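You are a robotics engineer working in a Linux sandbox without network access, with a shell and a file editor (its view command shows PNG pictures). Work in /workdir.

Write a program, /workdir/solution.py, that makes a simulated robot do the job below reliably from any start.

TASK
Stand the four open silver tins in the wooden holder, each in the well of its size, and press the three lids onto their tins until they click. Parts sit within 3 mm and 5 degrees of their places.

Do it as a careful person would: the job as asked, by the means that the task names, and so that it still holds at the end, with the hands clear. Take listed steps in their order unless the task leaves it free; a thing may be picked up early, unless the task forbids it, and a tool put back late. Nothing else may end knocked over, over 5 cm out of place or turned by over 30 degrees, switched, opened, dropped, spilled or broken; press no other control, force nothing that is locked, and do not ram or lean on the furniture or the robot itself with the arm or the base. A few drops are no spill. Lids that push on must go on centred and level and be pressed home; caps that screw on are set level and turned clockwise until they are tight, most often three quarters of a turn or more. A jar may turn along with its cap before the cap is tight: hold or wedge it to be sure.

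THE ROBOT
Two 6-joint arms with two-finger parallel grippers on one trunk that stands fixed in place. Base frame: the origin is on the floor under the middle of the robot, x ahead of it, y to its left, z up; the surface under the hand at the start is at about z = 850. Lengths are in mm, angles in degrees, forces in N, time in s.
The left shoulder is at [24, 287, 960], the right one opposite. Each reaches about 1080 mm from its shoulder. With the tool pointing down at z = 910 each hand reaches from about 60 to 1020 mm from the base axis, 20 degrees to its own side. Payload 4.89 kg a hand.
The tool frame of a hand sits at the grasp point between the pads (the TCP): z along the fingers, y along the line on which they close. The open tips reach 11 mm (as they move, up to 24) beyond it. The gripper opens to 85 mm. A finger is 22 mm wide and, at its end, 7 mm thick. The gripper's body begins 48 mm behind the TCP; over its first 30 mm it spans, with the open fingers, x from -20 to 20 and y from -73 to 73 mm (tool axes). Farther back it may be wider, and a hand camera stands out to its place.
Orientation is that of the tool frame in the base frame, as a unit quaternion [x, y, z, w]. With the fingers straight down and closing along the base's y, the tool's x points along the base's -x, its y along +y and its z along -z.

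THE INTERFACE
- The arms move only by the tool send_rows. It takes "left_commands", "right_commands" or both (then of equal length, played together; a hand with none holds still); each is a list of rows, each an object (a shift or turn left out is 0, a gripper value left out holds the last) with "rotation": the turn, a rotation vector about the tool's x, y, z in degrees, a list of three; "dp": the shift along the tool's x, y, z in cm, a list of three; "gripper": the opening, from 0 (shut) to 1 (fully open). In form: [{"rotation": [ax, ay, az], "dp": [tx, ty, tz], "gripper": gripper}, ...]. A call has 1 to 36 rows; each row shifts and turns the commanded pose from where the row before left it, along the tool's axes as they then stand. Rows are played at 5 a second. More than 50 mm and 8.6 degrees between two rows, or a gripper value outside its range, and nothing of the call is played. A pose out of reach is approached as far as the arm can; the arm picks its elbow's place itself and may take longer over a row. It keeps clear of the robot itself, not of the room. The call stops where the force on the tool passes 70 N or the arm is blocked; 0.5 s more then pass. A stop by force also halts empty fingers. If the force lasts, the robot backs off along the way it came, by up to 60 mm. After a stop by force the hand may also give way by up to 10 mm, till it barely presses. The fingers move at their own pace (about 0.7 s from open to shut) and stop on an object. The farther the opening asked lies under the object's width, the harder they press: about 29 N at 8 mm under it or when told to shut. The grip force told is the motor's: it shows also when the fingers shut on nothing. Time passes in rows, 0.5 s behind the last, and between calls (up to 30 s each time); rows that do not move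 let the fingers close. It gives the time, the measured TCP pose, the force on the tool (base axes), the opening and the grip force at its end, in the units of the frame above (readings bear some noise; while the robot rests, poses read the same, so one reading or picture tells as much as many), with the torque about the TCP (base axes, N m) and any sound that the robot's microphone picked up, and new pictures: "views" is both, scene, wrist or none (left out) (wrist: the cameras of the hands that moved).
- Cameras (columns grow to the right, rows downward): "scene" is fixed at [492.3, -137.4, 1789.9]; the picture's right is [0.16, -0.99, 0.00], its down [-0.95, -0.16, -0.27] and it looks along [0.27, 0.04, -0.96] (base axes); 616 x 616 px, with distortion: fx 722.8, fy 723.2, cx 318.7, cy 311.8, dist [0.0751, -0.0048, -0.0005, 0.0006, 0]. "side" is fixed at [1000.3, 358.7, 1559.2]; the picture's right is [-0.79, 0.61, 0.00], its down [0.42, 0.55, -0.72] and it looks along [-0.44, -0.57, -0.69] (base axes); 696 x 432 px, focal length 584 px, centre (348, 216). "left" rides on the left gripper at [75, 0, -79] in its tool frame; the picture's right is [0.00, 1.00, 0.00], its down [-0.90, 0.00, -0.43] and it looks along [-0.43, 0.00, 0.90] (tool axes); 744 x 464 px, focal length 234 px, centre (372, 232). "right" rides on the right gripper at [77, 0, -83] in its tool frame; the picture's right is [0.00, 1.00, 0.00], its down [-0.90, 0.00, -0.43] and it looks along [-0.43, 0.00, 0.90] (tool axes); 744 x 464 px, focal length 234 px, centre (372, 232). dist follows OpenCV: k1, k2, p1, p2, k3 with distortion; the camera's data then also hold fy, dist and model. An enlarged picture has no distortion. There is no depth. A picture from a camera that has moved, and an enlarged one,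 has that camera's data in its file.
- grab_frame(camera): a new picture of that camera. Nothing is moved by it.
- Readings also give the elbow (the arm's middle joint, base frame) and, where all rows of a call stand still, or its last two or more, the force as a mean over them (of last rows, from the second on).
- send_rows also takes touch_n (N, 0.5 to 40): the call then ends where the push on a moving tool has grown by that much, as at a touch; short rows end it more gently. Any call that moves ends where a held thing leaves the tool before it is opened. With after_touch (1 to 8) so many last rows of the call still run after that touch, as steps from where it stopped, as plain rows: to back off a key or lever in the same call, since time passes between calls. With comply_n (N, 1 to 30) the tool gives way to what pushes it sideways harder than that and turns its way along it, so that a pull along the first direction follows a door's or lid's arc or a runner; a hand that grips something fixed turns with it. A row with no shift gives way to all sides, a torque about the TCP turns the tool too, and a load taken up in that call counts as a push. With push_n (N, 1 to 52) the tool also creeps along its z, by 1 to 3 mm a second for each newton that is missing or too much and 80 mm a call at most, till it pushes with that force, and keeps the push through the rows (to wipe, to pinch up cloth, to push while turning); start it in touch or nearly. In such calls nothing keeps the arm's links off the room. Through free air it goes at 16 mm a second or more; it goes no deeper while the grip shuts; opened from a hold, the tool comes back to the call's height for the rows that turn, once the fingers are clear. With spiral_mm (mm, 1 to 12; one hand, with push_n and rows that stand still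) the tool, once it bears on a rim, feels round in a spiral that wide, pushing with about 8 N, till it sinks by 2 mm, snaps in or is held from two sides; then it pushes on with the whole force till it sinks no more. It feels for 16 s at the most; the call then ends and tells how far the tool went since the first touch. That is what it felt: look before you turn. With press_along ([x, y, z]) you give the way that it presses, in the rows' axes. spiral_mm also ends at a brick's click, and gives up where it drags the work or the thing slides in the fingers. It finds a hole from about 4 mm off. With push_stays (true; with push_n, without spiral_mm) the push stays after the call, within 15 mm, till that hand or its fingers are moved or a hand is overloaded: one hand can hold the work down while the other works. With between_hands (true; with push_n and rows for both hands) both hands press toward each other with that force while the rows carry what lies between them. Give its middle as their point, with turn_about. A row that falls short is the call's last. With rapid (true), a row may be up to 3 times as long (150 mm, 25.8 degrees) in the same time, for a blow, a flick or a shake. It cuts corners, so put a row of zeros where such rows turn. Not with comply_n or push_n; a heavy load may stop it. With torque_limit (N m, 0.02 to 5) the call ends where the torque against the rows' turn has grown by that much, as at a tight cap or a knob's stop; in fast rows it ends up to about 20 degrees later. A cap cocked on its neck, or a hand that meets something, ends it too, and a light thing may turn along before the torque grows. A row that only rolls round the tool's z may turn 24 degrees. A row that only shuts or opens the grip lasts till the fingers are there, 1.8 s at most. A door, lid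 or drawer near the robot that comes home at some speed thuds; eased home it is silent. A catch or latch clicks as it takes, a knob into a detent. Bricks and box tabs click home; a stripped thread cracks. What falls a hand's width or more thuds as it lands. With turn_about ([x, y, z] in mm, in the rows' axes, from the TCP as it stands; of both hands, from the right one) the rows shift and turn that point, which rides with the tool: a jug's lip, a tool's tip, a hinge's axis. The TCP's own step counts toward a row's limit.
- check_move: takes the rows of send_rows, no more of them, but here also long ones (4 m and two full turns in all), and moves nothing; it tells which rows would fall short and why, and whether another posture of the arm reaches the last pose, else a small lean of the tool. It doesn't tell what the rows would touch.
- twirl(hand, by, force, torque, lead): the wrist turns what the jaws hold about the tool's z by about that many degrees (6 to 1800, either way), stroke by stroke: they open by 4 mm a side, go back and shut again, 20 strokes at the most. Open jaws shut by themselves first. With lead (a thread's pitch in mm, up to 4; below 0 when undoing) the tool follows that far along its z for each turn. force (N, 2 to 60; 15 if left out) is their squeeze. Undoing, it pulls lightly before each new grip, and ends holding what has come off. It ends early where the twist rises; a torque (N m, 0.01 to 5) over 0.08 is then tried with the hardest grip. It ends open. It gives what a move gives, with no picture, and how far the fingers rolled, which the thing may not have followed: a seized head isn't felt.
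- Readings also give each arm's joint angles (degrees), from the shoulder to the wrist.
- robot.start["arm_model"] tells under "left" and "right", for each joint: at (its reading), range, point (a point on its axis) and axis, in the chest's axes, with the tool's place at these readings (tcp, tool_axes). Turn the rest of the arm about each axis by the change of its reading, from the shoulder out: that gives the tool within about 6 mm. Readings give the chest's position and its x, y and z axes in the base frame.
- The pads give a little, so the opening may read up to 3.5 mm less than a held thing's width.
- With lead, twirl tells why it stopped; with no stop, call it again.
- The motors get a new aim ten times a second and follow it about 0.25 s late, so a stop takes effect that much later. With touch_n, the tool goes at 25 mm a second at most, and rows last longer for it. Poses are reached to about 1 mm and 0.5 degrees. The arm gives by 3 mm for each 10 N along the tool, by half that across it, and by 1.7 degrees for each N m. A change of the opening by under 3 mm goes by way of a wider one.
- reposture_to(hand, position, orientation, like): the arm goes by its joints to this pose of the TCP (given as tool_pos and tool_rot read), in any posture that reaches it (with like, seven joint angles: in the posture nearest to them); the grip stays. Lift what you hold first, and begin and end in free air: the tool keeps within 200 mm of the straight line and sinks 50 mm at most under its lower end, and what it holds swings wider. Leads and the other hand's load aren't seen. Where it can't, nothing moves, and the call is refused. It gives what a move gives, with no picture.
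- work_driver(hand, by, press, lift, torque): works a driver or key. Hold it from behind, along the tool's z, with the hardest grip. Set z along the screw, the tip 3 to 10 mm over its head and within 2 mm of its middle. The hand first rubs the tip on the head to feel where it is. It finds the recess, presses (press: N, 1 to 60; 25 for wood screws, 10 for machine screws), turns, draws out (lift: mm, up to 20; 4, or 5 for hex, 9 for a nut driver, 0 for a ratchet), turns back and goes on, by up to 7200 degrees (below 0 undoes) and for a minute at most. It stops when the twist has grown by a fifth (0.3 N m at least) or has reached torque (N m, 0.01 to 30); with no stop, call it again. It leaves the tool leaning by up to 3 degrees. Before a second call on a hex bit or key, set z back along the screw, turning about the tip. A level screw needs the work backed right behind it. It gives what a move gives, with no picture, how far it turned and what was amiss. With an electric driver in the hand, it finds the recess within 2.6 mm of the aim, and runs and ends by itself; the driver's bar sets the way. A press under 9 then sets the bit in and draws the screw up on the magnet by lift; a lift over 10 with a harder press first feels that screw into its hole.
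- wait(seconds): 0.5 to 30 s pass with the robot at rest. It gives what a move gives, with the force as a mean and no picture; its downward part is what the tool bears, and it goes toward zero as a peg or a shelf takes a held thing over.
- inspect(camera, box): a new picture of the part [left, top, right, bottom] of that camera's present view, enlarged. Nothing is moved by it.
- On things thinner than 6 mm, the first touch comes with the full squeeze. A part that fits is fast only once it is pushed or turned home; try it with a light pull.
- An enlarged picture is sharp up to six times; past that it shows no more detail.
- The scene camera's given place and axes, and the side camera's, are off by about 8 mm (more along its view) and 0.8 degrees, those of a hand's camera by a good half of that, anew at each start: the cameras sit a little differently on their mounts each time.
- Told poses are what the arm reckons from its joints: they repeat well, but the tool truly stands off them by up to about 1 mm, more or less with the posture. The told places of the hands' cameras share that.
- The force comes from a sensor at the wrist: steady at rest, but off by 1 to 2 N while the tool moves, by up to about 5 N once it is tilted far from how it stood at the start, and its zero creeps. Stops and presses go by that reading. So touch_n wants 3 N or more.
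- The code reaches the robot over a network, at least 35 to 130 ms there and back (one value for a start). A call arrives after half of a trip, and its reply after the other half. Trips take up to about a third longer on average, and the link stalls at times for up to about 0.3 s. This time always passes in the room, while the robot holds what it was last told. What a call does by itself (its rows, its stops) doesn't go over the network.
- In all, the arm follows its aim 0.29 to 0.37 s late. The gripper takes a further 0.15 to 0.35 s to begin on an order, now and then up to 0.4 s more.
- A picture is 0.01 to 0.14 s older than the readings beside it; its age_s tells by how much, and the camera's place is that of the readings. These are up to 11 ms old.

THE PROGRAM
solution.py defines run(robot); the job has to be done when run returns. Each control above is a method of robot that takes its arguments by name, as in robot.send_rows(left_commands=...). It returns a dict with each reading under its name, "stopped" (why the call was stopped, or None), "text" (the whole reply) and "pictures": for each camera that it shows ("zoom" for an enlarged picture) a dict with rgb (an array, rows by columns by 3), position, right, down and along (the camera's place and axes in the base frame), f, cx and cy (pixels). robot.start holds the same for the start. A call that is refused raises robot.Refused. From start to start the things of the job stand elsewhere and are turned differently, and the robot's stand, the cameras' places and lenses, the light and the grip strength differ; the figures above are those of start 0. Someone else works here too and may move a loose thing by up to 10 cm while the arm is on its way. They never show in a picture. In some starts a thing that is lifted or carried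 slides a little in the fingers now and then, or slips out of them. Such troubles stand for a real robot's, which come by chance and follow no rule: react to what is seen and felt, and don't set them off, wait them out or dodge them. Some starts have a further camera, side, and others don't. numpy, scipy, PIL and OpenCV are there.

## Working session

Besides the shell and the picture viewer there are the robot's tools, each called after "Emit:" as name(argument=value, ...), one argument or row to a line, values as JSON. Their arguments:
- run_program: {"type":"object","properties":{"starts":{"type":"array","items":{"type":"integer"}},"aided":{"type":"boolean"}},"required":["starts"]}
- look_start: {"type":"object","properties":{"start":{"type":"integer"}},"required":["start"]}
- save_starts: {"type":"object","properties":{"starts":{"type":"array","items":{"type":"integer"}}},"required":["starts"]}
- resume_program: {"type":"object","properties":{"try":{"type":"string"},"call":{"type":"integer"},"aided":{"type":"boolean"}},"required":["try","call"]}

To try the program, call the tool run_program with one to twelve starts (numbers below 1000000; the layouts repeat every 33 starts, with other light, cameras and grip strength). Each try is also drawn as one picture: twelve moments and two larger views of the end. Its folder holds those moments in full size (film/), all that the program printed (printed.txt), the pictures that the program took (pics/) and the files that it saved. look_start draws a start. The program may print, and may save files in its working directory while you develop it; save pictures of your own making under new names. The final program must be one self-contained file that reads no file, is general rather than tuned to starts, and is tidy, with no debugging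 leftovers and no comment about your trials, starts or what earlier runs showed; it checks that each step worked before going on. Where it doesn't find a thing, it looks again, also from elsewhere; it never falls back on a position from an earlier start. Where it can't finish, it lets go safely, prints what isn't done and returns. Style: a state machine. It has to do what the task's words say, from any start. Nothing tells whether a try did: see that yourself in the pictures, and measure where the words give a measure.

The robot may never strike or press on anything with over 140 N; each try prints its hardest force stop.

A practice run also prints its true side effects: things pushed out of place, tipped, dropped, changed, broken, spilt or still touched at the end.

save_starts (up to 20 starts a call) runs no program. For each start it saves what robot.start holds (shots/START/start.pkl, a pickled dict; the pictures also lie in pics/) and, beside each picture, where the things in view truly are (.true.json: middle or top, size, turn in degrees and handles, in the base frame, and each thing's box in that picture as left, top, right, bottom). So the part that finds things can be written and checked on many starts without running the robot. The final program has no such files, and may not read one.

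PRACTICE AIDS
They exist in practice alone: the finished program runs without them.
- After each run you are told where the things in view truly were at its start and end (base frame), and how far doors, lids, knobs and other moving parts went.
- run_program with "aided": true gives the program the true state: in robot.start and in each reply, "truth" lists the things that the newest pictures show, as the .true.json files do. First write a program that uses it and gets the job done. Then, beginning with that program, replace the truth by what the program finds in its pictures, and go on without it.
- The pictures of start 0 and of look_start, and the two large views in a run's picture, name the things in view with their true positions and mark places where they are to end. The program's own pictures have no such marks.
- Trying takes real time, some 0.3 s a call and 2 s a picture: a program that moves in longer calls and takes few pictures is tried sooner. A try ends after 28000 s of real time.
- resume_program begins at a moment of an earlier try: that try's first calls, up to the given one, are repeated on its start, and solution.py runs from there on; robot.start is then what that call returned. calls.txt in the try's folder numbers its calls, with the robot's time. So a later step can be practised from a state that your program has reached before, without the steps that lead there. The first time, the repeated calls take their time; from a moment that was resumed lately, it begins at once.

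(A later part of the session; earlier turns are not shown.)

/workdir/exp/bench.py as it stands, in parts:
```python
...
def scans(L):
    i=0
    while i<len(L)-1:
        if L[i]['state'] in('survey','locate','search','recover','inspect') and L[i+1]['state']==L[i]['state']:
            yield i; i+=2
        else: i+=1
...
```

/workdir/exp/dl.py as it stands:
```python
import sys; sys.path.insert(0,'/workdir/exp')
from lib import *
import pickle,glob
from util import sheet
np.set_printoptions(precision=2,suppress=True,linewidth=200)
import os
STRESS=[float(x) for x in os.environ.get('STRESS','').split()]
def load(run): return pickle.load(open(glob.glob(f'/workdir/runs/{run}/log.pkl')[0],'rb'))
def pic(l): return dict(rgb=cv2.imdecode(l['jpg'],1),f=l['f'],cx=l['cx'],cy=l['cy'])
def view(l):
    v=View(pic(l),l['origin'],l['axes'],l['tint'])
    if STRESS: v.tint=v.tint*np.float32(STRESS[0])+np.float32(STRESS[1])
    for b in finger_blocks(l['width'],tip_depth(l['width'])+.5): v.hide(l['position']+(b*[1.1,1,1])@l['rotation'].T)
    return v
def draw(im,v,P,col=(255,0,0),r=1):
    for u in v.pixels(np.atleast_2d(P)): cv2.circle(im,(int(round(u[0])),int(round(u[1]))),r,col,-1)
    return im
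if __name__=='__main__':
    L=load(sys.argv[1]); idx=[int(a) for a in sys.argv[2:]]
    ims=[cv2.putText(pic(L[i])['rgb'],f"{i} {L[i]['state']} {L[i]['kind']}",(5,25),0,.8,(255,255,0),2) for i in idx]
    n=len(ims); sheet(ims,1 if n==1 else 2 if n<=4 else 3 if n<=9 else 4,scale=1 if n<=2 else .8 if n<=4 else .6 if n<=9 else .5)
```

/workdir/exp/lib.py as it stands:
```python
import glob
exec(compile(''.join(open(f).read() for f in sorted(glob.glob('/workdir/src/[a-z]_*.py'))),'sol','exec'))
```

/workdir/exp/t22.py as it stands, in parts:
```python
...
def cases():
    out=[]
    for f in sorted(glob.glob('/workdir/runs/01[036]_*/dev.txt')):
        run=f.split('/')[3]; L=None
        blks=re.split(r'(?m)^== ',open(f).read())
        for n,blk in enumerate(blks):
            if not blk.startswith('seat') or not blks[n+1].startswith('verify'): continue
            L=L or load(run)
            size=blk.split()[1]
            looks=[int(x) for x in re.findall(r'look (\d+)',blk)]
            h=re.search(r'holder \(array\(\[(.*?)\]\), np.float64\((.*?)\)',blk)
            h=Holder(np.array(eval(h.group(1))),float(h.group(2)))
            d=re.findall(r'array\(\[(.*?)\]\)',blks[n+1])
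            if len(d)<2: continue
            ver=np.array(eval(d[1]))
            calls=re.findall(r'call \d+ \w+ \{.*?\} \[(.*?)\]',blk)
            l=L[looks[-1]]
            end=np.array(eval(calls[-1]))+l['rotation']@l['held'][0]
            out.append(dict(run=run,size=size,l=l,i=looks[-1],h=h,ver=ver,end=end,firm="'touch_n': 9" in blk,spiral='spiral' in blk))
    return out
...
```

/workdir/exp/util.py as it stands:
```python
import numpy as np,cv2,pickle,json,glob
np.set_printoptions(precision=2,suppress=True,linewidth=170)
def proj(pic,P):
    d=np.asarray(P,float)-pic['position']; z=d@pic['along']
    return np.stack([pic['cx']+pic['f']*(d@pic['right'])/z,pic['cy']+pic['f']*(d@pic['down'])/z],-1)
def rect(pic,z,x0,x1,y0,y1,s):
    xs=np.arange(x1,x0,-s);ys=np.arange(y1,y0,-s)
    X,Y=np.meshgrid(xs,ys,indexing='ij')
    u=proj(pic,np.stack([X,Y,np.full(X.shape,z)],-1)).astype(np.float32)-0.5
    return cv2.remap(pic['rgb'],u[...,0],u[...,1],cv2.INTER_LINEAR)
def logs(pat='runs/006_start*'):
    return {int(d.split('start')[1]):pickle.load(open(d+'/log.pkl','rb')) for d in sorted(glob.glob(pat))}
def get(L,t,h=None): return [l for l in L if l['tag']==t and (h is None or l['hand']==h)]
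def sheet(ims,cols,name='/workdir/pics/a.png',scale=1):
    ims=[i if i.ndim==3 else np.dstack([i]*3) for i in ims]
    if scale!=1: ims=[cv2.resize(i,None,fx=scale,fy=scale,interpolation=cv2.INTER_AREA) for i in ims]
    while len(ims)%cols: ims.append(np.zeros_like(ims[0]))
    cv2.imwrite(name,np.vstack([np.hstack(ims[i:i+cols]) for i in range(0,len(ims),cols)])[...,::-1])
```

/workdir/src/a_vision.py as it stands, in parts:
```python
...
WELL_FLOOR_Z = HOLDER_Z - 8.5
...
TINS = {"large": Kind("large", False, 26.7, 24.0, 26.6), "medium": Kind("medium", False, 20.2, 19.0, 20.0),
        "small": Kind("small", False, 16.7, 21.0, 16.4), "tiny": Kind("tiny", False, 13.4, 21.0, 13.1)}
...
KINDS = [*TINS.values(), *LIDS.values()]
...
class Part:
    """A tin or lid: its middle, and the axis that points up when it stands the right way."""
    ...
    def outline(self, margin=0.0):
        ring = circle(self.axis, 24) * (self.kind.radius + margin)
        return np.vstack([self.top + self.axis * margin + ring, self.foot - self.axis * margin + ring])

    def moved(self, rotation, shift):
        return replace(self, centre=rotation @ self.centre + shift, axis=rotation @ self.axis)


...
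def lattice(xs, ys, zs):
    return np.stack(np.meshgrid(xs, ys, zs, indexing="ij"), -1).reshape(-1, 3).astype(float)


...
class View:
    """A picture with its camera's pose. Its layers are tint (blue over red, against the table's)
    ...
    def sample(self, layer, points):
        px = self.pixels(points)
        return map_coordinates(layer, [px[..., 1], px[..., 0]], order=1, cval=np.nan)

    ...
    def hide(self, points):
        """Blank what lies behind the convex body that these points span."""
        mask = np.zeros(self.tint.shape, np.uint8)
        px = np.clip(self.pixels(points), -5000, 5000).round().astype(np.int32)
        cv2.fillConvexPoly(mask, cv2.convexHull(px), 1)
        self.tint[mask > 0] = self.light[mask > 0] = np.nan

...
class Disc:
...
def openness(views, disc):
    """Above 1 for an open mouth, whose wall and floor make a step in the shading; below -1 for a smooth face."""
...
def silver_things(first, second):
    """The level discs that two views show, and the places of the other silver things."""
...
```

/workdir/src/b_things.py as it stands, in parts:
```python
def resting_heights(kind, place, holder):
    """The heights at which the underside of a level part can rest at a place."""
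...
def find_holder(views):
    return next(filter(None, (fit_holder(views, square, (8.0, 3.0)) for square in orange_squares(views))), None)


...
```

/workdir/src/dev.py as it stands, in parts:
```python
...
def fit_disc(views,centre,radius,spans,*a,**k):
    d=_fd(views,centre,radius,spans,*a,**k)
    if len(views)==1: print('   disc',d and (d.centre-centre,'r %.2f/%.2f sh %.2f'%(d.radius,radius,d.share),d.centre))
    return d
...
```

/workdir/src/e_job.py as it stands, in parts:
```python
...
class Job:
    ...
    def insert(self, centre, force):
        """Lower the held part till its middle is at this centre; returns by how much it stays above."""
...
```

View /workdir/pics/b.png

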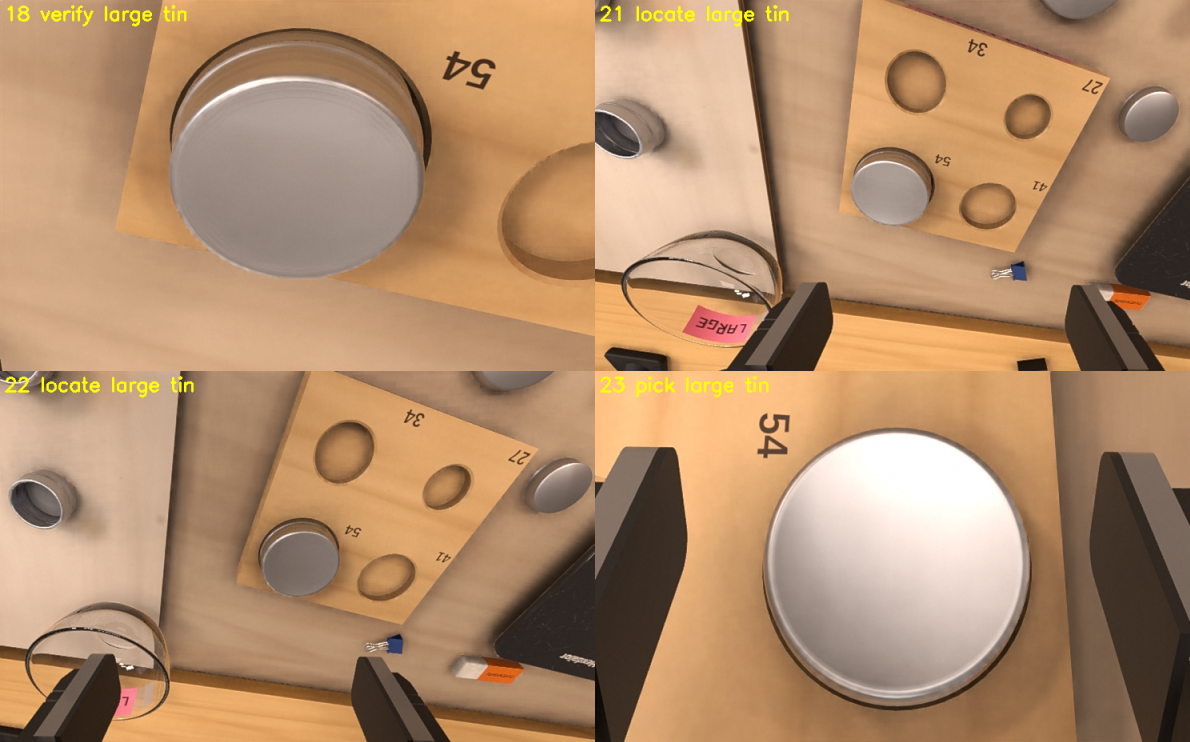

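View /workdir/pics/a.png

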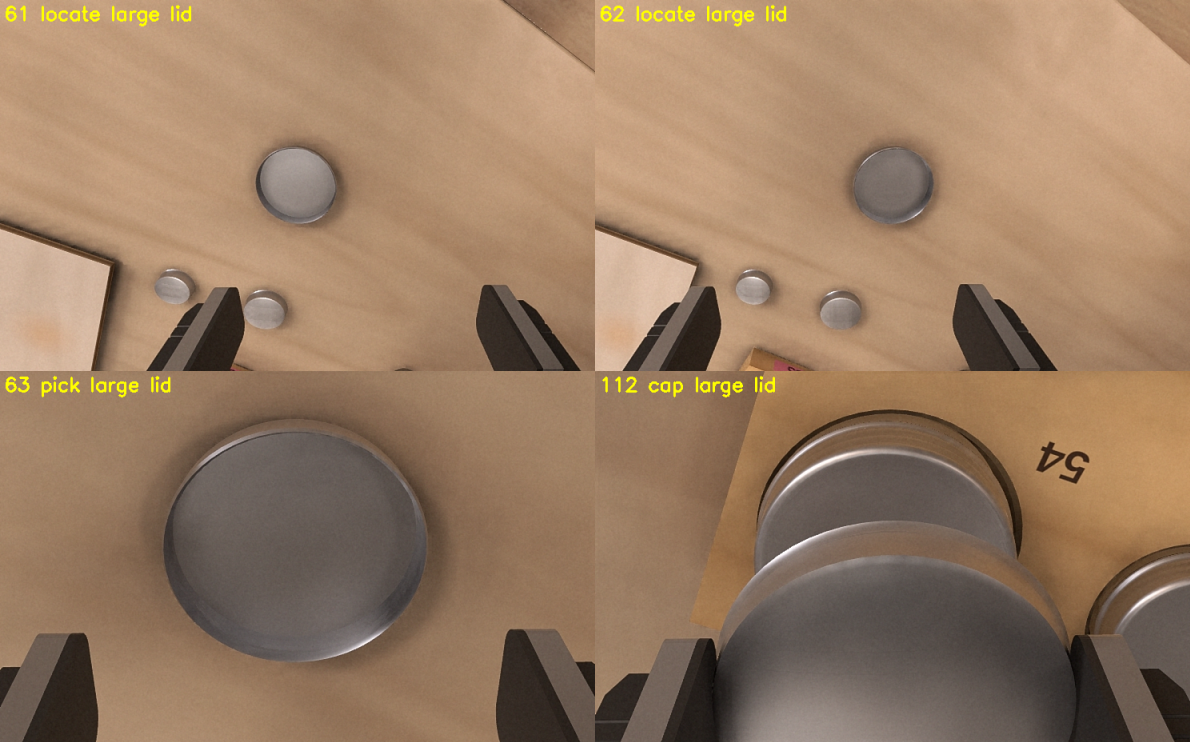

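```bash
cd /workdir && cat exp/flip_all.py; sed "s/np.float64//g; s/array//g; s/  */ /g" runs/019_start15/dev.txt | cut -c1-220 | sed -n 1,150p
```

```text
_flipped=set(); _wm=ways_to_move
def ways_to_move(part,free):
    if part.is_level and part.axis[2]>0 and part.kind not in _flipped:
        yield Route.TO_OTHER_HAND,0.,0.,[-50],YAWS,0.
        if not free: yield Route.TO_TABLE,0.,0.,np.arange(0,25,2),YAWS,35.
    else: yield from _wm(part,free)
_to=Job.turn_over
def _to2(self):
    _flipped.add(self.kind); return _to(self)
Job.turn_over=_to2
== calibrate None t=0.0 n=0
 cal right [ 1.8 1.3 -2.2] [0.03, -0.08, -0.6] -0.43
 cal left [ 2.5 -4.1 -2.2] [-0.15, 0.3, -0.03] -0.44
== survey None t=8.8 n=6
 look 2 right [ 784.6 -148.2 1100.6]
 look 3 right [ 796.3 -232. 1101.7]
 holder (([876.5, -4.7, 872. ]), (-0.3))
 scene [('large tin', [920, -364, 874], 0, 0.5), ('medium tin', [837, -229, 872], 0, 0.6), ('small tin', [920, -216, 872], 0, 0.2), ('tiny tin', [752, -278, 872], 0, 0.2), ('large lid', [756, 28, 855], 0, 3.3), ('small l
 look 4 left [ 799.4 170.1 1102.7]
 look 5 left [ 781.4 89.7 1101.5]
 holder (([876.2, -5.2, 872. ]), (0.05))
 scene [('large tin', [920, -364, 874], 0, 0.5), ('medium tin', [837, -229, 872], 0, 0.6), ('small tin', [920, -216, 872], 0, 0.2), ('tiny tin', [752, -278, 872], 0, 0.2), ('large lid', [755, 31, 855], 0, 0.4), ('small l
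 look 6 left [ 579.9 36.2 1101.9]
 look 7 left [ 539.7 -37.2 1102.2]
 scene [('large tin', [920, -364, 874], 0, 0.5), ('medium tin', [837, -229, 872], 0, 0.6), ('small tin', [920, -216, 872], 0, 0.2), ('tiny tin', [752, -278, 872], 0, 0.2), ('large lid', [755, 31, 855], 0, 0.4), ('small l
== choose None t=28.3 n=19
== locate large tin t=28.3 n=19
 look 8 right [ 918.1 -324.6 1013.2]
 look 9 right [ 916.4 -405.7 1014. ]
 scene [('large tin', [920, -364, 874], 0, 0.6), ('medium tin', [837, -229, 872], 0, 0.6), ('small tin', [920, -216, 872], 0, 1.1), ('tiny tin', [752, -278, 872], 0, 0.2), ('large lid', [755, 31, 855], 0, 0.4), ('small l
== pick large tin t=37.8 n=24
 plan [ 919.7 -363.7 874. ] tilt 0 brg 0 ('right', ([ 919.7, -351.4, 885.7]), 90, -50, ([570.7, 6.2, 873.7]), 30, -50, 'TO_OTHER_HAND', 9.8)
 bent way [(([ 916.4, -405.7, 1014. ]), -5, 0), (([ 719. , -358.6, 972.3]), 43, -25), (([ 919.7, -351.4, 930.7]), 90, -50)]
 look 10 right [ 919.5 -351.3 930.1]
 disc (([0.5, 0.3, 0. ]), 'r 26.18/26.60 sh 0.99', ([ 920.2, -363.4, 886. ]))
 call 30 right {'touch_n': 4.0} [920.4, -351.6, 885.5] F [0.8, 0.7, 2.9] w 63.2 []
 call 31 right {} [920.4, -351.6, 885.4] F [0.8, 0.9, 2.4] w 53.3 []
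== turn_over large tin t=53.1 n=31
 look 11 left [ 559.4 150. 1262.6]
 disc (([-0.1, 0.8, 0. ]), 'r 26.32/25.70 sh 0.68', ([ 559.9, 151.4, 1212.2]))
 handover [ 559.9 151.4 1200.2] tilt 0.4
 call 39 left {'touch_n': 4.0} [559.9, 151.3, 1217.3] F [0.4, 0.0, 0.2] w 69.1 []
 call 40 left {} [559.9, 151.4, 1217.5] F [0.3, 0.2, 0.5] w 53.3 []
 call 41 right {} [550.7, 143.3, 1188.5] F [-4.8, 1.1, 3.5] w 66.0 []
== set_down large tin t=85.3 n=44
 call 48 left {'touch_n': 4.0} [560.0, 0.1, 879.8] F [-0.3, -0.4, 0.5] w 53.3 stopped in row 9 (left hand): the force on the tool changed []
 call 49 left {} [560.0, 0.1, 879.8] F [-0.1, -0.3, 0.2] w 62.9 []
== choose large tin t=97.5 n=50
== locate large tin t=97.5 n=50
 look 12 left [ 580.3 36.3 1002.7]
 look 13 left [ 539.3 -37. 1001.9]
 scene [('large tin', [560, 0, 862], 0, 0.7), ('medium tin', [837, -229, 872], 0, 0.6), ('small tin', [920, -216, 872], 0, 1.1), ('tiny tin', [752, -278, 872], 0, 0.2), ('large lid', [755, 31, 855], 0, 0.4), ('small lid'
== pick large tin t=102.2 n=55
 plan [559.9 0.2 862. ] tilt 0 brg 0 ('right', ([562.2, 1.6, 883. ]), 30, 12, ([914.7, -40.2, 896.5]), 20, 12, 'TO_GOAL', 4.9)
 look 14 right [563.3 1.4 928.7]
 disc (([ 0.3, -0.8, 0. ]), 'r 26.28/26.60 sh 1.00', ([560.1, -0.5, 874. ]))
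 call 61 right {'touch_n': 4.0} [562.2, 0.7, 883.8] F [-0.7, 0.2, 0.2] w 63.9 []
 call 62 right {} [562.1, 0.7, 882.9] F [-0.5, 0.2, 0.5] w 53.3 []
 look 15 right [562.1 0.7 882.9]
== seat large tin t=117.9 n=63
 look 16 right [914.2 -40.2 941.4]
 grip zero 0.67 [(0.0, 0.67, [0.0, 0.0]), (-6.0, 0.4, [-1.0, -3.0]), (6.0, 0.65, [-0.5, 6.5])]
 look 17 right [914.2 -40.2 941.4]
 holder (([874.7, -5.9, 872. ]), (0.07))
 call 71 right {'touch_n': 4.0} [912.9, -41.4, 896.7] F [-0.6, 0.5, 1.3] w 53.3 stopped in row 17 (right hand): the force on the tool change []
 call 72 right {} [913.0, -41.4, 896.7] F [-0.4, 0.3, 0.3] w 62.0 []
== verify large tin t=135.5 n=73
 look 18 right [898.8 -44.9 956.4]
 disc (([ 0. , -0.5, 0. ]), 'r 26.41/26.60 sh 0.99', ([910.8, -42.4, 887.5]))
verify (large tin): it isn't at its place
== recover large tin t=138.1 n=76
 look 19 right [ 850.5 -14.9 1057.3]
 look 20 right [ 880.1 -94.4 1058.9]
 holder (([875.1, -4.3, 872. ]), (-0.09))
 scene [('large tin', [910, -43, 876], 0, 3.4), ('medium tin', [837, -229, 872], 0, 0.6), ('small tin', [920, -216, 872], 0, 0.3), ('tiny tin', [752, -278, 872], 0, 0.2), ('large lid', [755, 31, 855], 0, 0.4), ('small li
== choose large tin t=141.6 n=80
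== locate large tin t=141.6 n=80
 look 21 right [ 870.5 -9.9 1012.2]
 look 22 right [ 898.6 -89.6 1013. ]
 holder (([875.2, -4.4, 872. ]), (-0.16))
 scene [('large tin', [911, -42, 876], 180, 3.6), ('medium tin', [837, -229, 872], 0, 0.6), ('small tin', [920, -216, 872], 0, 0.3), ('tiny tin', [752, -278, 872], 0, 0.2), ('large lid', [755, 31, 855], 0, 0.4), ('small 
== pick large tin t=146.3 n=84
 plan [910.6 -42.4 875.5] tilt 180 brg -180 ('right', ([910.6, -54. , 895.7]), -90, -50, ([570.1, 5.8, 882.2]), 30, -50, 'TO_OTHER_HAND', 9.9)
 bent way [(([ 898.6, -89.6, 1013. ]), 16, 11), (([ 710.9, -121.6, 976.9]), -37, -20), (([910.6, -54. , 940.7]), -90, -50)]
 look 23 right [910.1 -54.1 941. ]
 disc (([0.7, 0. , 0. ]), 'r 26.50/25.70 sh 0.94', ([911.4, -42.4, 887.5]))
== pick large tin t=154.9 n=88
 plan [911.4 -42.4 875.5] tilt 0 brg 0 ('right', ([913.9, -41.4, 896.5]), 20, 12, ([913.7, -39.6, 896.5]), 20, 12, 'TO_GOAL', 4.9)
 bent way [(([910.1, -54.1, 941. ]), -90, -50), (([ 719.5, -102. , 941.2]), -35, -19), (([913.9, -41.4, 941.5]), 20, 12)]
 look 24 right [914. -41.2 941.7]
 disc (([-0.6, -0. , 0. ]), 'r 26.40/26.60 sh 0.99', ([910.8, -42.4, 887.5]))
 call 95 right {'touch_n': 4.0} [913.4, -41.6, 896.3] F [-0.5, 0.6, 0.7] w 63.2 []
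 call 96 right {} [913.4, -41.7, 896.4] F [-0.5, 0.8, 0.5] w 53.3 []
 look 25 right [913.4 -41.7 896.4]
== seat large tin t=170.2 n=97
 look 26 right [913.4 -39.8 941. ]
 grip zero 0.89 [(0.0, 0.89, [0.0, 0.0]), (-6.0, 0.57, [-1.0, -3.5]), (6.0, 0.8, [0.5, 4.5])]
 look 27 right [913.4 -39.8 941. ]
 holder (([874.4, -6. , 872. ]), (0.1))
 call 105 right {'touch_n': 4.0} [912.7, -41.0, 896.5] F [-0.7, 0.6, 0.4] w 53.3 stopped in row 16 (right hand): the force on the tool change []
 call 106 right {} [912.7, -41.0, 896.6] F [-0.1, 0.6, 0.1] w 62.0 []
== verify large tin t=185.4 n=107
 look 28 right [898.9 -44.9 956.4]
 disc (([-0.3, 0. , 0. ]), 'r 26.38/26.60 sh 0.99', ([910.3, -41.9, 887.5]))
== choose large tin t=188.0 n=110
== locate medium tin t=188.0 n=110
 look 29 right [ 833.1 -187.1 1011.5]
 look 30 right [ 839.9 -270.3 1012. ]
 scene [('large tin', [910, -42, 876], 0, 0.0), ('medium tin', [837, -229, 872], 0, 0.1), ('small tin', [920, -216, 872], 0, 0.1), ('tiny tin', [752, -278, 872], 0, 0.2), ('large lid', [755, 31, 855], 0, 0.4), ('small li
== pick medium tin t=191.6 n=114
 plan [ 836.6 -228.8 871.5] tilt 0 brg 0 ('right', ([ 838.4, -239.3, 887. ]), -80, -50, ([569.2, 5.3, 875. ]), 30, -50, 'TO_OTHER_HAND', 9.6)
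 bent way [(([ 839.9, -270.3, 1012. ]), 5, 0), (([ 739.3, -259.7, 972. ]), -37, -25), (([ 838.4, -239.3, 932. ]), -80, -50)]
 look 31 right [ 838.7 -238.7 932.3]
 disc (([1.1, 0.3, 0. ]), 'r 19.60/20.00 sh 0.99', ([ 837.7, -228.6, 881. ]))
 call 120 right {'touch_n': 4.0} [839.4, -239.1, 886.5] F [-2.8, -0.7, -1.8] w 49.9 []
 call 121 right {} [839.4, -239.1, 886.5] F [-2.9, -0.7, -2.1] w 39.7 []
== turn_over medium tin t=205.5 n=121
 look 32 left [ 560.3 149.6 1265.8]
 disc (([-0.2, 1. , 0. ]), 'r 19.89/19.20 sh 0.58', ([ 560.3, 150.4, 1209. ]))
 handover [ 560.3 150.4 1199.5] tilt 0.2
 call 129 left {'touch_n': 4.0} [560.1, 149.8, 1219.4] F [-0.2, -0.2, 0.6] w 56.1 []
 call 130 left {} [560.3, 149.7, 1219.5] F [0.5, 0.3, 0.1] w 39.7 []
 call 131 right {} [551.8, 142.6, 1184.5] F [-4.7, 0.9, 3.4] w 51.5 []
== set_down medium tin t=238.1 n=134
 call 138 left {'touch_n': 4.0} [560.5, 0.2, 878.8] F [0.3, -0.6, 0.8] w 39.7 stopped in row 10 (left hand): the force on the tool changed []
 call 139 left {} [560.5, 0.2, 878.8] F [-0.1, -0.1, 0.5] w 48.4 []
== choose medium tin t=250.2 n=140
== locate medium tin t=250.2 n=140
 look 33 left [580.3 37.7 998.3]
 look 34 left [539.8 -36.5 998.6]
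 scene [('large tin', [910, -42, 876], 0, 0.0), ('medium tin', [559, 0, 860], 0, 0.8), ('small tin', [920, -216, 872], 0, 0.1), ('tiny tin', [752, -278, 872], 0, 0.2), ('large lid', [755, 31, 855], 0, 0.4), ('small lid',
== pick medium tin t=255.2 n=145
 plan [559.4 0.4 859.5] tilt 0 brg 0 ('left', ([560.9, -0.4, 885. ]), -30, 12, ([911.9, 29.2, 898.5]), -30, 12, 'TO_GOAL', 7.0)
 look 35 left [560.5 -0.7 929.9]
 disc (([-0.1, 0.2, 0. ]), 'r 19.57/20.00 sh 0.93', ([559.4, 0.6, 869. ]))
 call 150 left {'touch_n': 4.0} [560.1, -0.2, 884.6] F [-0.2, 0.0, 0.2] w 50.5 []
 call 151 left {} [560.1, -0.2, 884.7] F [-0.2, 0.1, 0.8] w 40.0 []
 look 36 left [560.1 -0.2 884.7]
== seat medium tin t=265.6 n=152
 look 37 left [911.8 29.2 943.5]
 grip zero 0.58 [(0.0, 0.58, [0.0, 0.0]), (-6.0, 0.39, [0.5, -4.5]), (6.0, 0.39, [1.0, 1.5])]
 look 38 left [911.8 29.2 943.5]
 holder (([874.7, -3.9, 872. ]), (0.16))
 call 160 left {'touch_n': 4.0} [911.9, 32.1, 905.0] F [-0.2, -0.2, 0.1] w 40.0 stopped in row 10 (left hand): the force on the tool changed []
 call 161 left {'touch_n': 9} [912.0, 31.9, 897.9] F [-1.4, -0.3, 8.3] w 40.0 []
 call 162 left {} [912.0, 31.9, 898.0] F [-0.6, -0.1, 0.1] w 48.7 []
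== verify medium tin t=285.4 n=163
 look 39 left [899.2 35.9 951.6]
 disc (([0.1, 0.1, 0. ]), 'r 19.73/20.00 sh 1.00', ([910.7, 32.3, 882.5]))
== choose medium tin t=288.2 n=166
== locate small tin t=288.2 n=166
 look 40 right [ 901.7 -175.6 1011.9]
 look 41 right [ 913.9 -258.6 1011.8]
 scene [('large tin', [910, -42, 876], 0, 2.6), ('medium tin', [911, 32, 873], 0, 0.0), ('small tin', [919, -216, 872], 0, 0.1), ('tiny tin', [752, -278, 872], 0, 0.2), ('large lid', [755, 31, 855], 0, 0.4), ('small lid'
== pick small tin t=297.8 n=171
 plan [ 919.5 -215.5 872.5] tilt 0 brg 0 ('right', ([ 915.4, -204.3, 887.8]), 110, -50, ([570.4, 6. , 875.8]), 30, -50, 'TO_OTHER_HAND', 9.9)
 bent way [(([ 913.9, -258.6, 1011.8]), 5, 4), (([ 715.1, -245.7, 972.3]), 58, -23), (([ 915.4, -204.3, 932.8]), 110, -50)]
 look 42 right [ 915.7 -204.2 932.8]
 disc (([0.9, 0. , 0. ]), 'r 15.91/16.40 sh 1.00', ([ 920.4, -215.5, 883. ]))
 call 177 right {'touch_n': 4.0} [915.9, -204.1, 887.9] F [1.0, 1.6, 3.6] w 43.1 []
```

```bash
cd /workdir && ls runs/019_start15 runs/019_start15/film | head -40; for s in 1 7 15; do echo $s; cat runs/019_start$s/printed.txt | cut -c1-400 | tail -20; done
```

```text
runs/019_start15:
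calls.txt
dev.txt
film
film.png
log.pkl
pics
printed.txt
solution.py

runs/019_start15/film:
00_0s.png
01_38s.png
02_92s.png
03_134s.png
04_188s.png
05_266s.png
06_409s.png
07_565s.png
08_696s.png
09_817s.png
10_1010s.png
11_1139s.png
1
set_down (large tin): it slipped out of the fingers
set_down (large lid): it slipped out of the fingers
cap (small lid): it slipped out of the fingers
set_down (tiny lid): it slipped out of the fingers
SHORT call 526 [918.0, 57.6, 948.1] roached as far as the arm can', 'row 3 (row 3: joint 3 at its end (1 is at the shoulder); short by 8.0 mm and 0.0 degrees)')
All four tins stand in their wells, and the lids are on. t 1110.5
7
pick (small tin): the small tin isn't where it was expected
cap (large lid): it doesn't go onto its tin
cap (large lid): the large tin isn't where it was expected
All four tins stand in their wells, and the lids are on. t 1213.3
15
verify (large tin): it isn't at its place
pick (small lid): the fingers hold something 0 mm wide
All four tins stand in their wells, and the lids are on. t 1139.3
```

View /workdir/runs/019_start15/film.png

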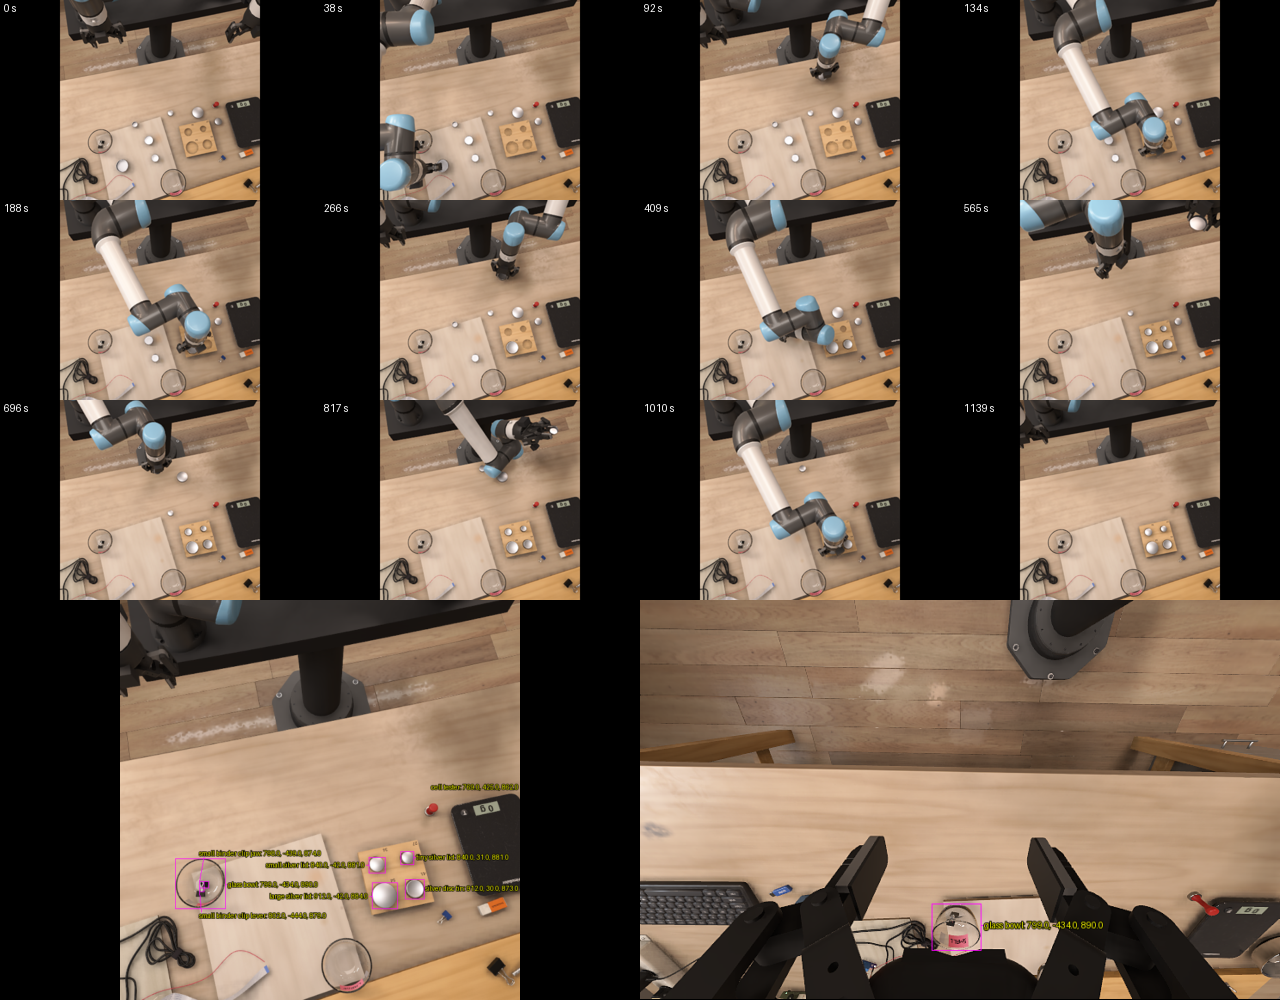

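```bash
cd /workdir && for s in 1 7 15; do echo "--- $s"; grep -n '^== \(turn_over\|seat\|cap\|press\)\|^[a-zA-Z]' runs/019_start$s/dev.txt | cut -c1-60 | sed 's/ t=.*//; s/^[0-9]*://; s/== //' | tr '\n' ';'; echo; done
```

```text
--- 1
turn_over large tin;set_down (large tin): it slipped out of the fingers;seat large tin;turn_over medium tin;seat medium tin;turn_over small tin;seat small tin;turn_over tiny tin;seat tiny tin;turn_over large lid;set_down (large lid): it slipped out of the fingers;turn_over large lid;turn_over small lid;turn_over small lid;cap small lid;cap (small lid): it slipped out of the fingers;turn_over tiny lid;turn_over tiny lid;set_down (tiny lid): it slipped out of the fingers;cap tiny lid;press tiny lid;cap large lid;press large lid;SHORT call 526 [918.0, 57.6, 948.1] roached as far as th;cap small lid;press small lid;All four tins stand in their wells, and the lids are on.;
--- 7
turn_over large tin;seat large tin;turn_over medium tin;seat medium tin;pick (small tin): the small tin isn't where it was expec;turn_over small tin;seat small tin;turn_over tiny tin;seat tiny tin;turn_over large lid;cap large lid;cap (large lid): it doesn't go onto its tin;turn_over large lid;turn_over small lid;turn_over small lid;cap small lid;press small lid;turn_over tiny lid;turn_over tiny lid;cap tiny lid;press tiny lid;cap large lid;cap (large lid): the large tin isn't where it was expect;cap large lid;press large lid;All four tins stand in their wells, and the lids are on.;
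--- 15
turn_over large tin;seat large tin;verify (large tin): it isn't at its place;seat large tin;turn_over medium tin;seat medium tin;turn_over small tin;seat small tin;turn_over tiny tin;seat tiny tin;turn_over large lid;turn_over large lid;turn_over small lid;turn_over small lid;pick (small lid): the fingers hold something 0 mm wide;turn_over tiny lid;turn_over tiny lid;cap tiny lid;press tiny lid;cap large lid;press large lid;cap small lid;press small lid;seat medium tin;All four tins stand in their wells, and the lids are on.;
```

```bash
cd /workdir && python3 exp/dl.py 019_start15 10 11 12 14 31 32 33 35 39 42 43 46
```

```text
(no output)
```

View /workdir/pics/a.png

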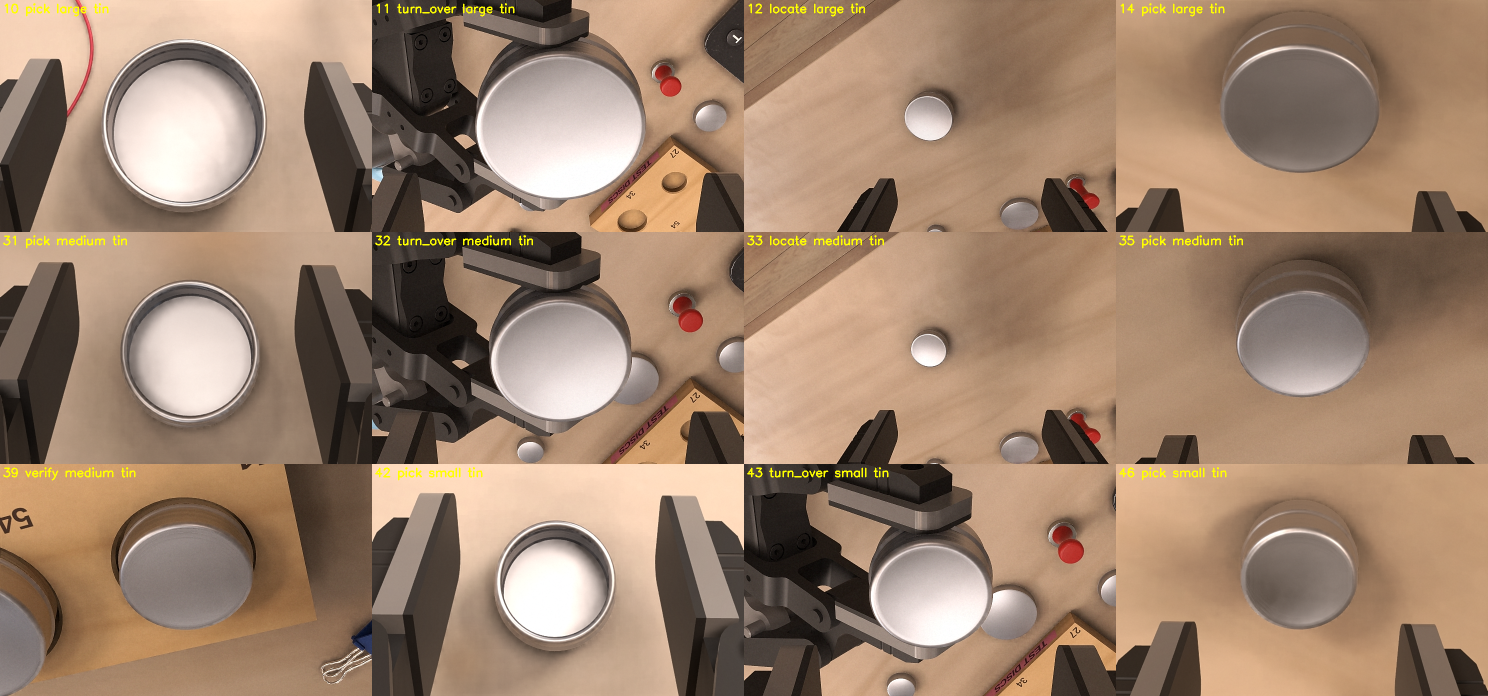

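```bash
cd /workdir
cat > exp/mouth_data.py <<'E'
import sys; sys.path.insert(0,'exp')
import warnings; warnings.filterwarnings('ignore')
from dl import *
from bench import scans
from multiprocessing import Pool
cv2.setNumThreads(1)
K={str(k):k for k in KINDS}
STEP=.4; G=np.arange(-80,81)*STEP
def patch(v,c):
    P=c+lattice(G,G,[0]).reshape(len(G),len(G),3)
    return dict(light=v.sample(v.light,P).astype(np.float16),tint=v.sample(v.tint,P).astype(np.float16),origin=v.origin-c,mmpx=np.linalg.norm(v.origin-c)/v.focal)
def one(r):
    L=load(r); out=[]; H=None; S=list(scans(L))
    if not r.startswith('019'): S=S[:3]+S[3::2][:10]
    for i in S:
        V=[view(L[i]),view(L[i+1])]; H=find_holder(V) or H
        for d in silver_things(*V)[0]:
            best=[]
            for k in KINDS:
                tops=np.add(resting_heights(k,d.centre,H),k.height); dz=np.abs(tops-d.centre[2]).min()
                best.append((((d.radius-k.face_radius)/.7)**2+(dz/3)**2,str(k)))
            m,k=min(best)
            if m<8: out.append(dict(run=r,i=i,state=L[i]['state'],kind=k,centre=d.centre,radius=d.radius,share=d.share,cov=d.coverage,old=openness(V,d),P=[patch(v,d.centre) for v in V]))
    last=None
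    for i,l in enumerate(L):
        if l['state'] in('pick','verify','turn_over') and l.get('held') is None or l['state']=='cap' and l['extent']>K[l['kind']].radius+30:
            k=K[l['kind']]; v=view(l); c=l['target'].copy()
            if l['state']=='turn_over': c[2]+=k.height/2
            if l['state']=='cap':
                v.hide(Part(k,*l['held']).moved(l['rotation'],l['position']).outline(1.)); k=TINS[k.size]; c[2]=WELL_FLOOR_Z+k.height
            d=fit_disc([v],c,k.face_radius,(5.,2.,1.))
            if d and d.share>.5 and abs(d.radius-k.face_radius)<1.5:
                out.append(dict(run=r,i=i,state=l['state'],kind=str(k),centre=d.centre,radius=d.radius,share=d.share,cov=d.coverage,old=openness([v],d),P=[patch(v,d.centre)]))
    return out
if __name__=='__main__':
    import os
    runs=[os.path.basename(p) for a in sys.argv[2:] for p in sorted(glob.glob('runs/'+a)) if os.path.exists(p+'/log.pkl')]
    R=sum(Pool().map(one,runs,1),[]); pickle.dump(R,open(sys.argv[1],'wb')); print(len(runs),len(R),Counter(x['state'] for x in R))
E
nproc; free -g | head -2; time python3 exp/mouth_data.py /tmp/mouth.pkl '019_*' '013_*' '016_*' '017_*' '010_*'
```

```text
2
               total        used        free      shared  buff/cache   available
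Mem:               3           0           3           0           0           3
51 2792 Counter({'locate': 832, 'survey': 748, 'pick': 454, 'verify': 352, 'cap': 157, 'recover': 113, 'inspect': 100, 'turn_over': 27, 'search': 9})
real	9m22.576s
user	14m34.210s
sys	0m5.063s
```

```bash
cd /workdir && ls -la /tmp/mouth.pkl && cat > exp/mouth.py <<'E'
import sys; sys.path.insert(0,'exp')
import warnings; warnings.filterwarnings('ignore')
from dl import *
K={str(k):k for k in KINDS}
STEP=.4
R=pickle.load(open('/tmp/mouth.pkl','rb'))
class PV:
    """a rectified patch that acts as a view"""
    def __init__(s,p,c):
        s.light=p['light'].astype(np.float32); s.tint=p['tint'].astype(np.float32); s.origin=p['origin']+c; s.c=c; s.focal=np.linalg.norm(p['origin'])/p['mmpx']
    def onto(s,points,z): return View.onto(s,points,z)
    def sample(s,layer,points):
        q=(s.onto(points,s.c[2])-s.c)/STEP+80
        return map_coordinates(layer,[q[...,0],q[...,1]],order=1,cval=np.nan)
def VD(x): return [PV(p,x['centre']) for p in x['P']],Disc(x['centre'],x['radius'],x['share'],x['cov'])
def turns(run):
    L=load(run); return [(i,l['kind']) for i,l in enumerate(L) if l['state']=='turn_over']
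T={r:turns(r) for r in {x['run'] for x in R if x['run'].startswith('019')}}
for x in R:
    n=sum(1 for i,k in T.get(x['run'],[]) if k==x['kind'] and i<=x['i'])
    x['flip']=n%2==1; x['open']=(not K[x['kind']].is_lid)!=x['flip']
def tile(x,text=''):
    p=x['P'][0]['light'].astype(np.float32); m=np.nanmedian(p)
    im=np.clip(np.exp(np.nan_to_num(p,nan=0)-m)*110,0,255).astype(np.uint8); h=int(min(80,(x['radius']+5)/STEP))
    im=cv2.cvtColor(cv2.resize(im[80-h:81+h,80-h:81+h],(130,130),interpolation=cv2.INTER_AREA),cv2.COLOR_GRAY2BGR)
    cv2.putText(im,f"{x['run'][1:3]}s{x['run'][9:]} {x['i']}{x['state'][:3]}",(1,10),0,.38,(0,255,255),1)
    cv2.putText(im,f"{x['kind'][:2]}{x['kind'][-3]} {'O' if x['open'] else 'C'} {text}",(1,126),0,.42,(0,255,255),1)
    return im
def montage(xs,key,name='pics/a.png',cols=11):
    ims=[tile(x,key(x)) for x in xs]; ims+=[np.zeros_like(ims[0])]*(-len(ims)%cols)
    cv2.imwrite('/workdir/'+name,np.vstack([np.hstack(ims[i:i+cols]) for i in range(0,len(ims),cols)]))
def report(key):
    for n in (1,2):
        for lid in (0,1):
            for flip in (0,1):
                a=np.array([x[key] for x in R if len(x['P'])==n and K[x['kind']].is_lid==lid and x['flip']==flip and not x.get('bad')])
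                print(n,'lid' if lid else 'tin','flipped' if flip else 'upright',len(a),np.isnan(a).sum(),np.nanpercentile(a,[0,.5,2,10,50,90,98,99.5,100]))
E
cat > exp/t30.py <<'E'
from mouth import *
report('old'); print(T)
xs=[x for x in R if x['flip'] and x['state'] in('pick','verify','cap','turn_over')]
montage(xs[:88],lambda x:'%.1f'%x['old'])
E
cd exp && cd .. && PYTHONPATH=exp python3 exp/t30.py
```

```text
-rw-r--r-- 1 agent agent 477728167 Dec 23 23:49 /tmp/mouth.pklTraceback (most recent call last):
  File "/workdir/exp/t30.py", line 1, in <module>
    from mouth import *
  File "/workdir/exp/mouth.py", line 3, in <module>
    from dl import *
  File "/workdir/exp/dl.py", line 2, in <module>
    from lib import *
  File "/workdir/exp/lib.py", line 2, in <module>
    exec(compile(''.join(open(f).read() for f in sorted(glob.glob('/workdir/src/[a-z]_*.py'))),'sol','exec'))
    ~~~~^^^^^^^^^^^^^^^^^^^^^^^^^^^^^^^^^^^^^^^^^^^^^^^^^^^^^^^^^^^^^^^^^^^^^^^^^^^^^^^^^^^^^^^^^^^^^^^^^^^^^
  File "sol", line 15, in <module>
ModuleNotFoundError: No module named 'cv2'
```

View /workdir/pics/a.png

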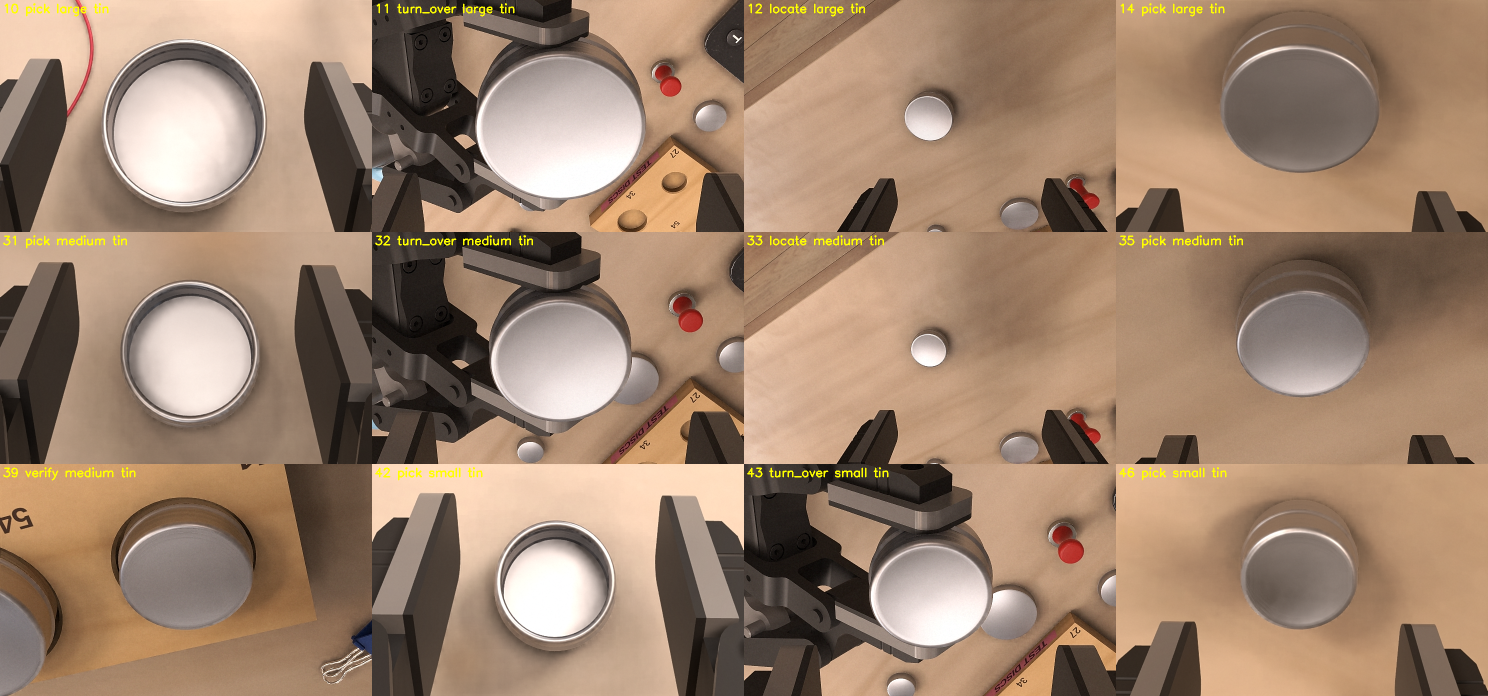

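```bash
cd /workdir && python3 exp/t30.py
```

```text
1 tin upright 578 0 [ 4.05  5.19  6.08  6.53  7.19  8.22  8.94  9.66 10.09]
1 tin flipped 52 0 [-1.55 -1.44 -1.13  0.2   2.57  5.59  6.74  6.88  6.92]
1 lid upright 341 0 [-7.04 -6.95 -6.68 -5.67 -4.08 -2.52  2.84  3.13  4.75]
1 lid flipped 19 0 [0.1  0.16 0.36 1.3  2.97 5.39 5.86 6.04 6.1 ]
2 tin upright 836 1 [-7.56 -0.49  0.79  1.81  4.3   5.58  6.32  7.16  7.46]
2 tin flipped 61 0 [-2.99 -2.93 -2.73 -1.6  -0.15  1.59  2.71  3.54  3.88]
2 lid upright 892 0 [-7.99 -7.37 -6.59 -5.43 -3.17 -0.17  1.91  4.63  5.84]
2 lid flipped 13 0 [-0.36 -0.34 -0.26  0.14  1.89  3.35  3.65  3.72  3.74]
{'019_start15': [(11, 'large tin'), (32, 'medium tin'), (43, 'small tin'), (54, 'tiny tin'), (68, 'large lid'), (72, 'large lid'), (76, 'small lid'), (80, 'small lid'), (89, 'tiny lid'), (93, 'tiny lid')], '019_start1': [(11, 'large tin'), (24, 'medium tin'), (35, 'small tin'), (46, 'tiny tin'), (60, 'large lid'), (66, 'large lid'), (70, 'small lid'), (74, 'small lid'), (84, 'tiny lid'), (88, 'tiny lid')], '019_start7': [(11, 'large tin'), (22, 'medium tin'), (38, 'small tin'), (49, 'tiny tin'), (60, 'large lid'), (76, 'large lid'), (80, 'small lid'), (84, 'small lid'), (95, 'tiny lid'), (99, 'tiny lid')]}
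```

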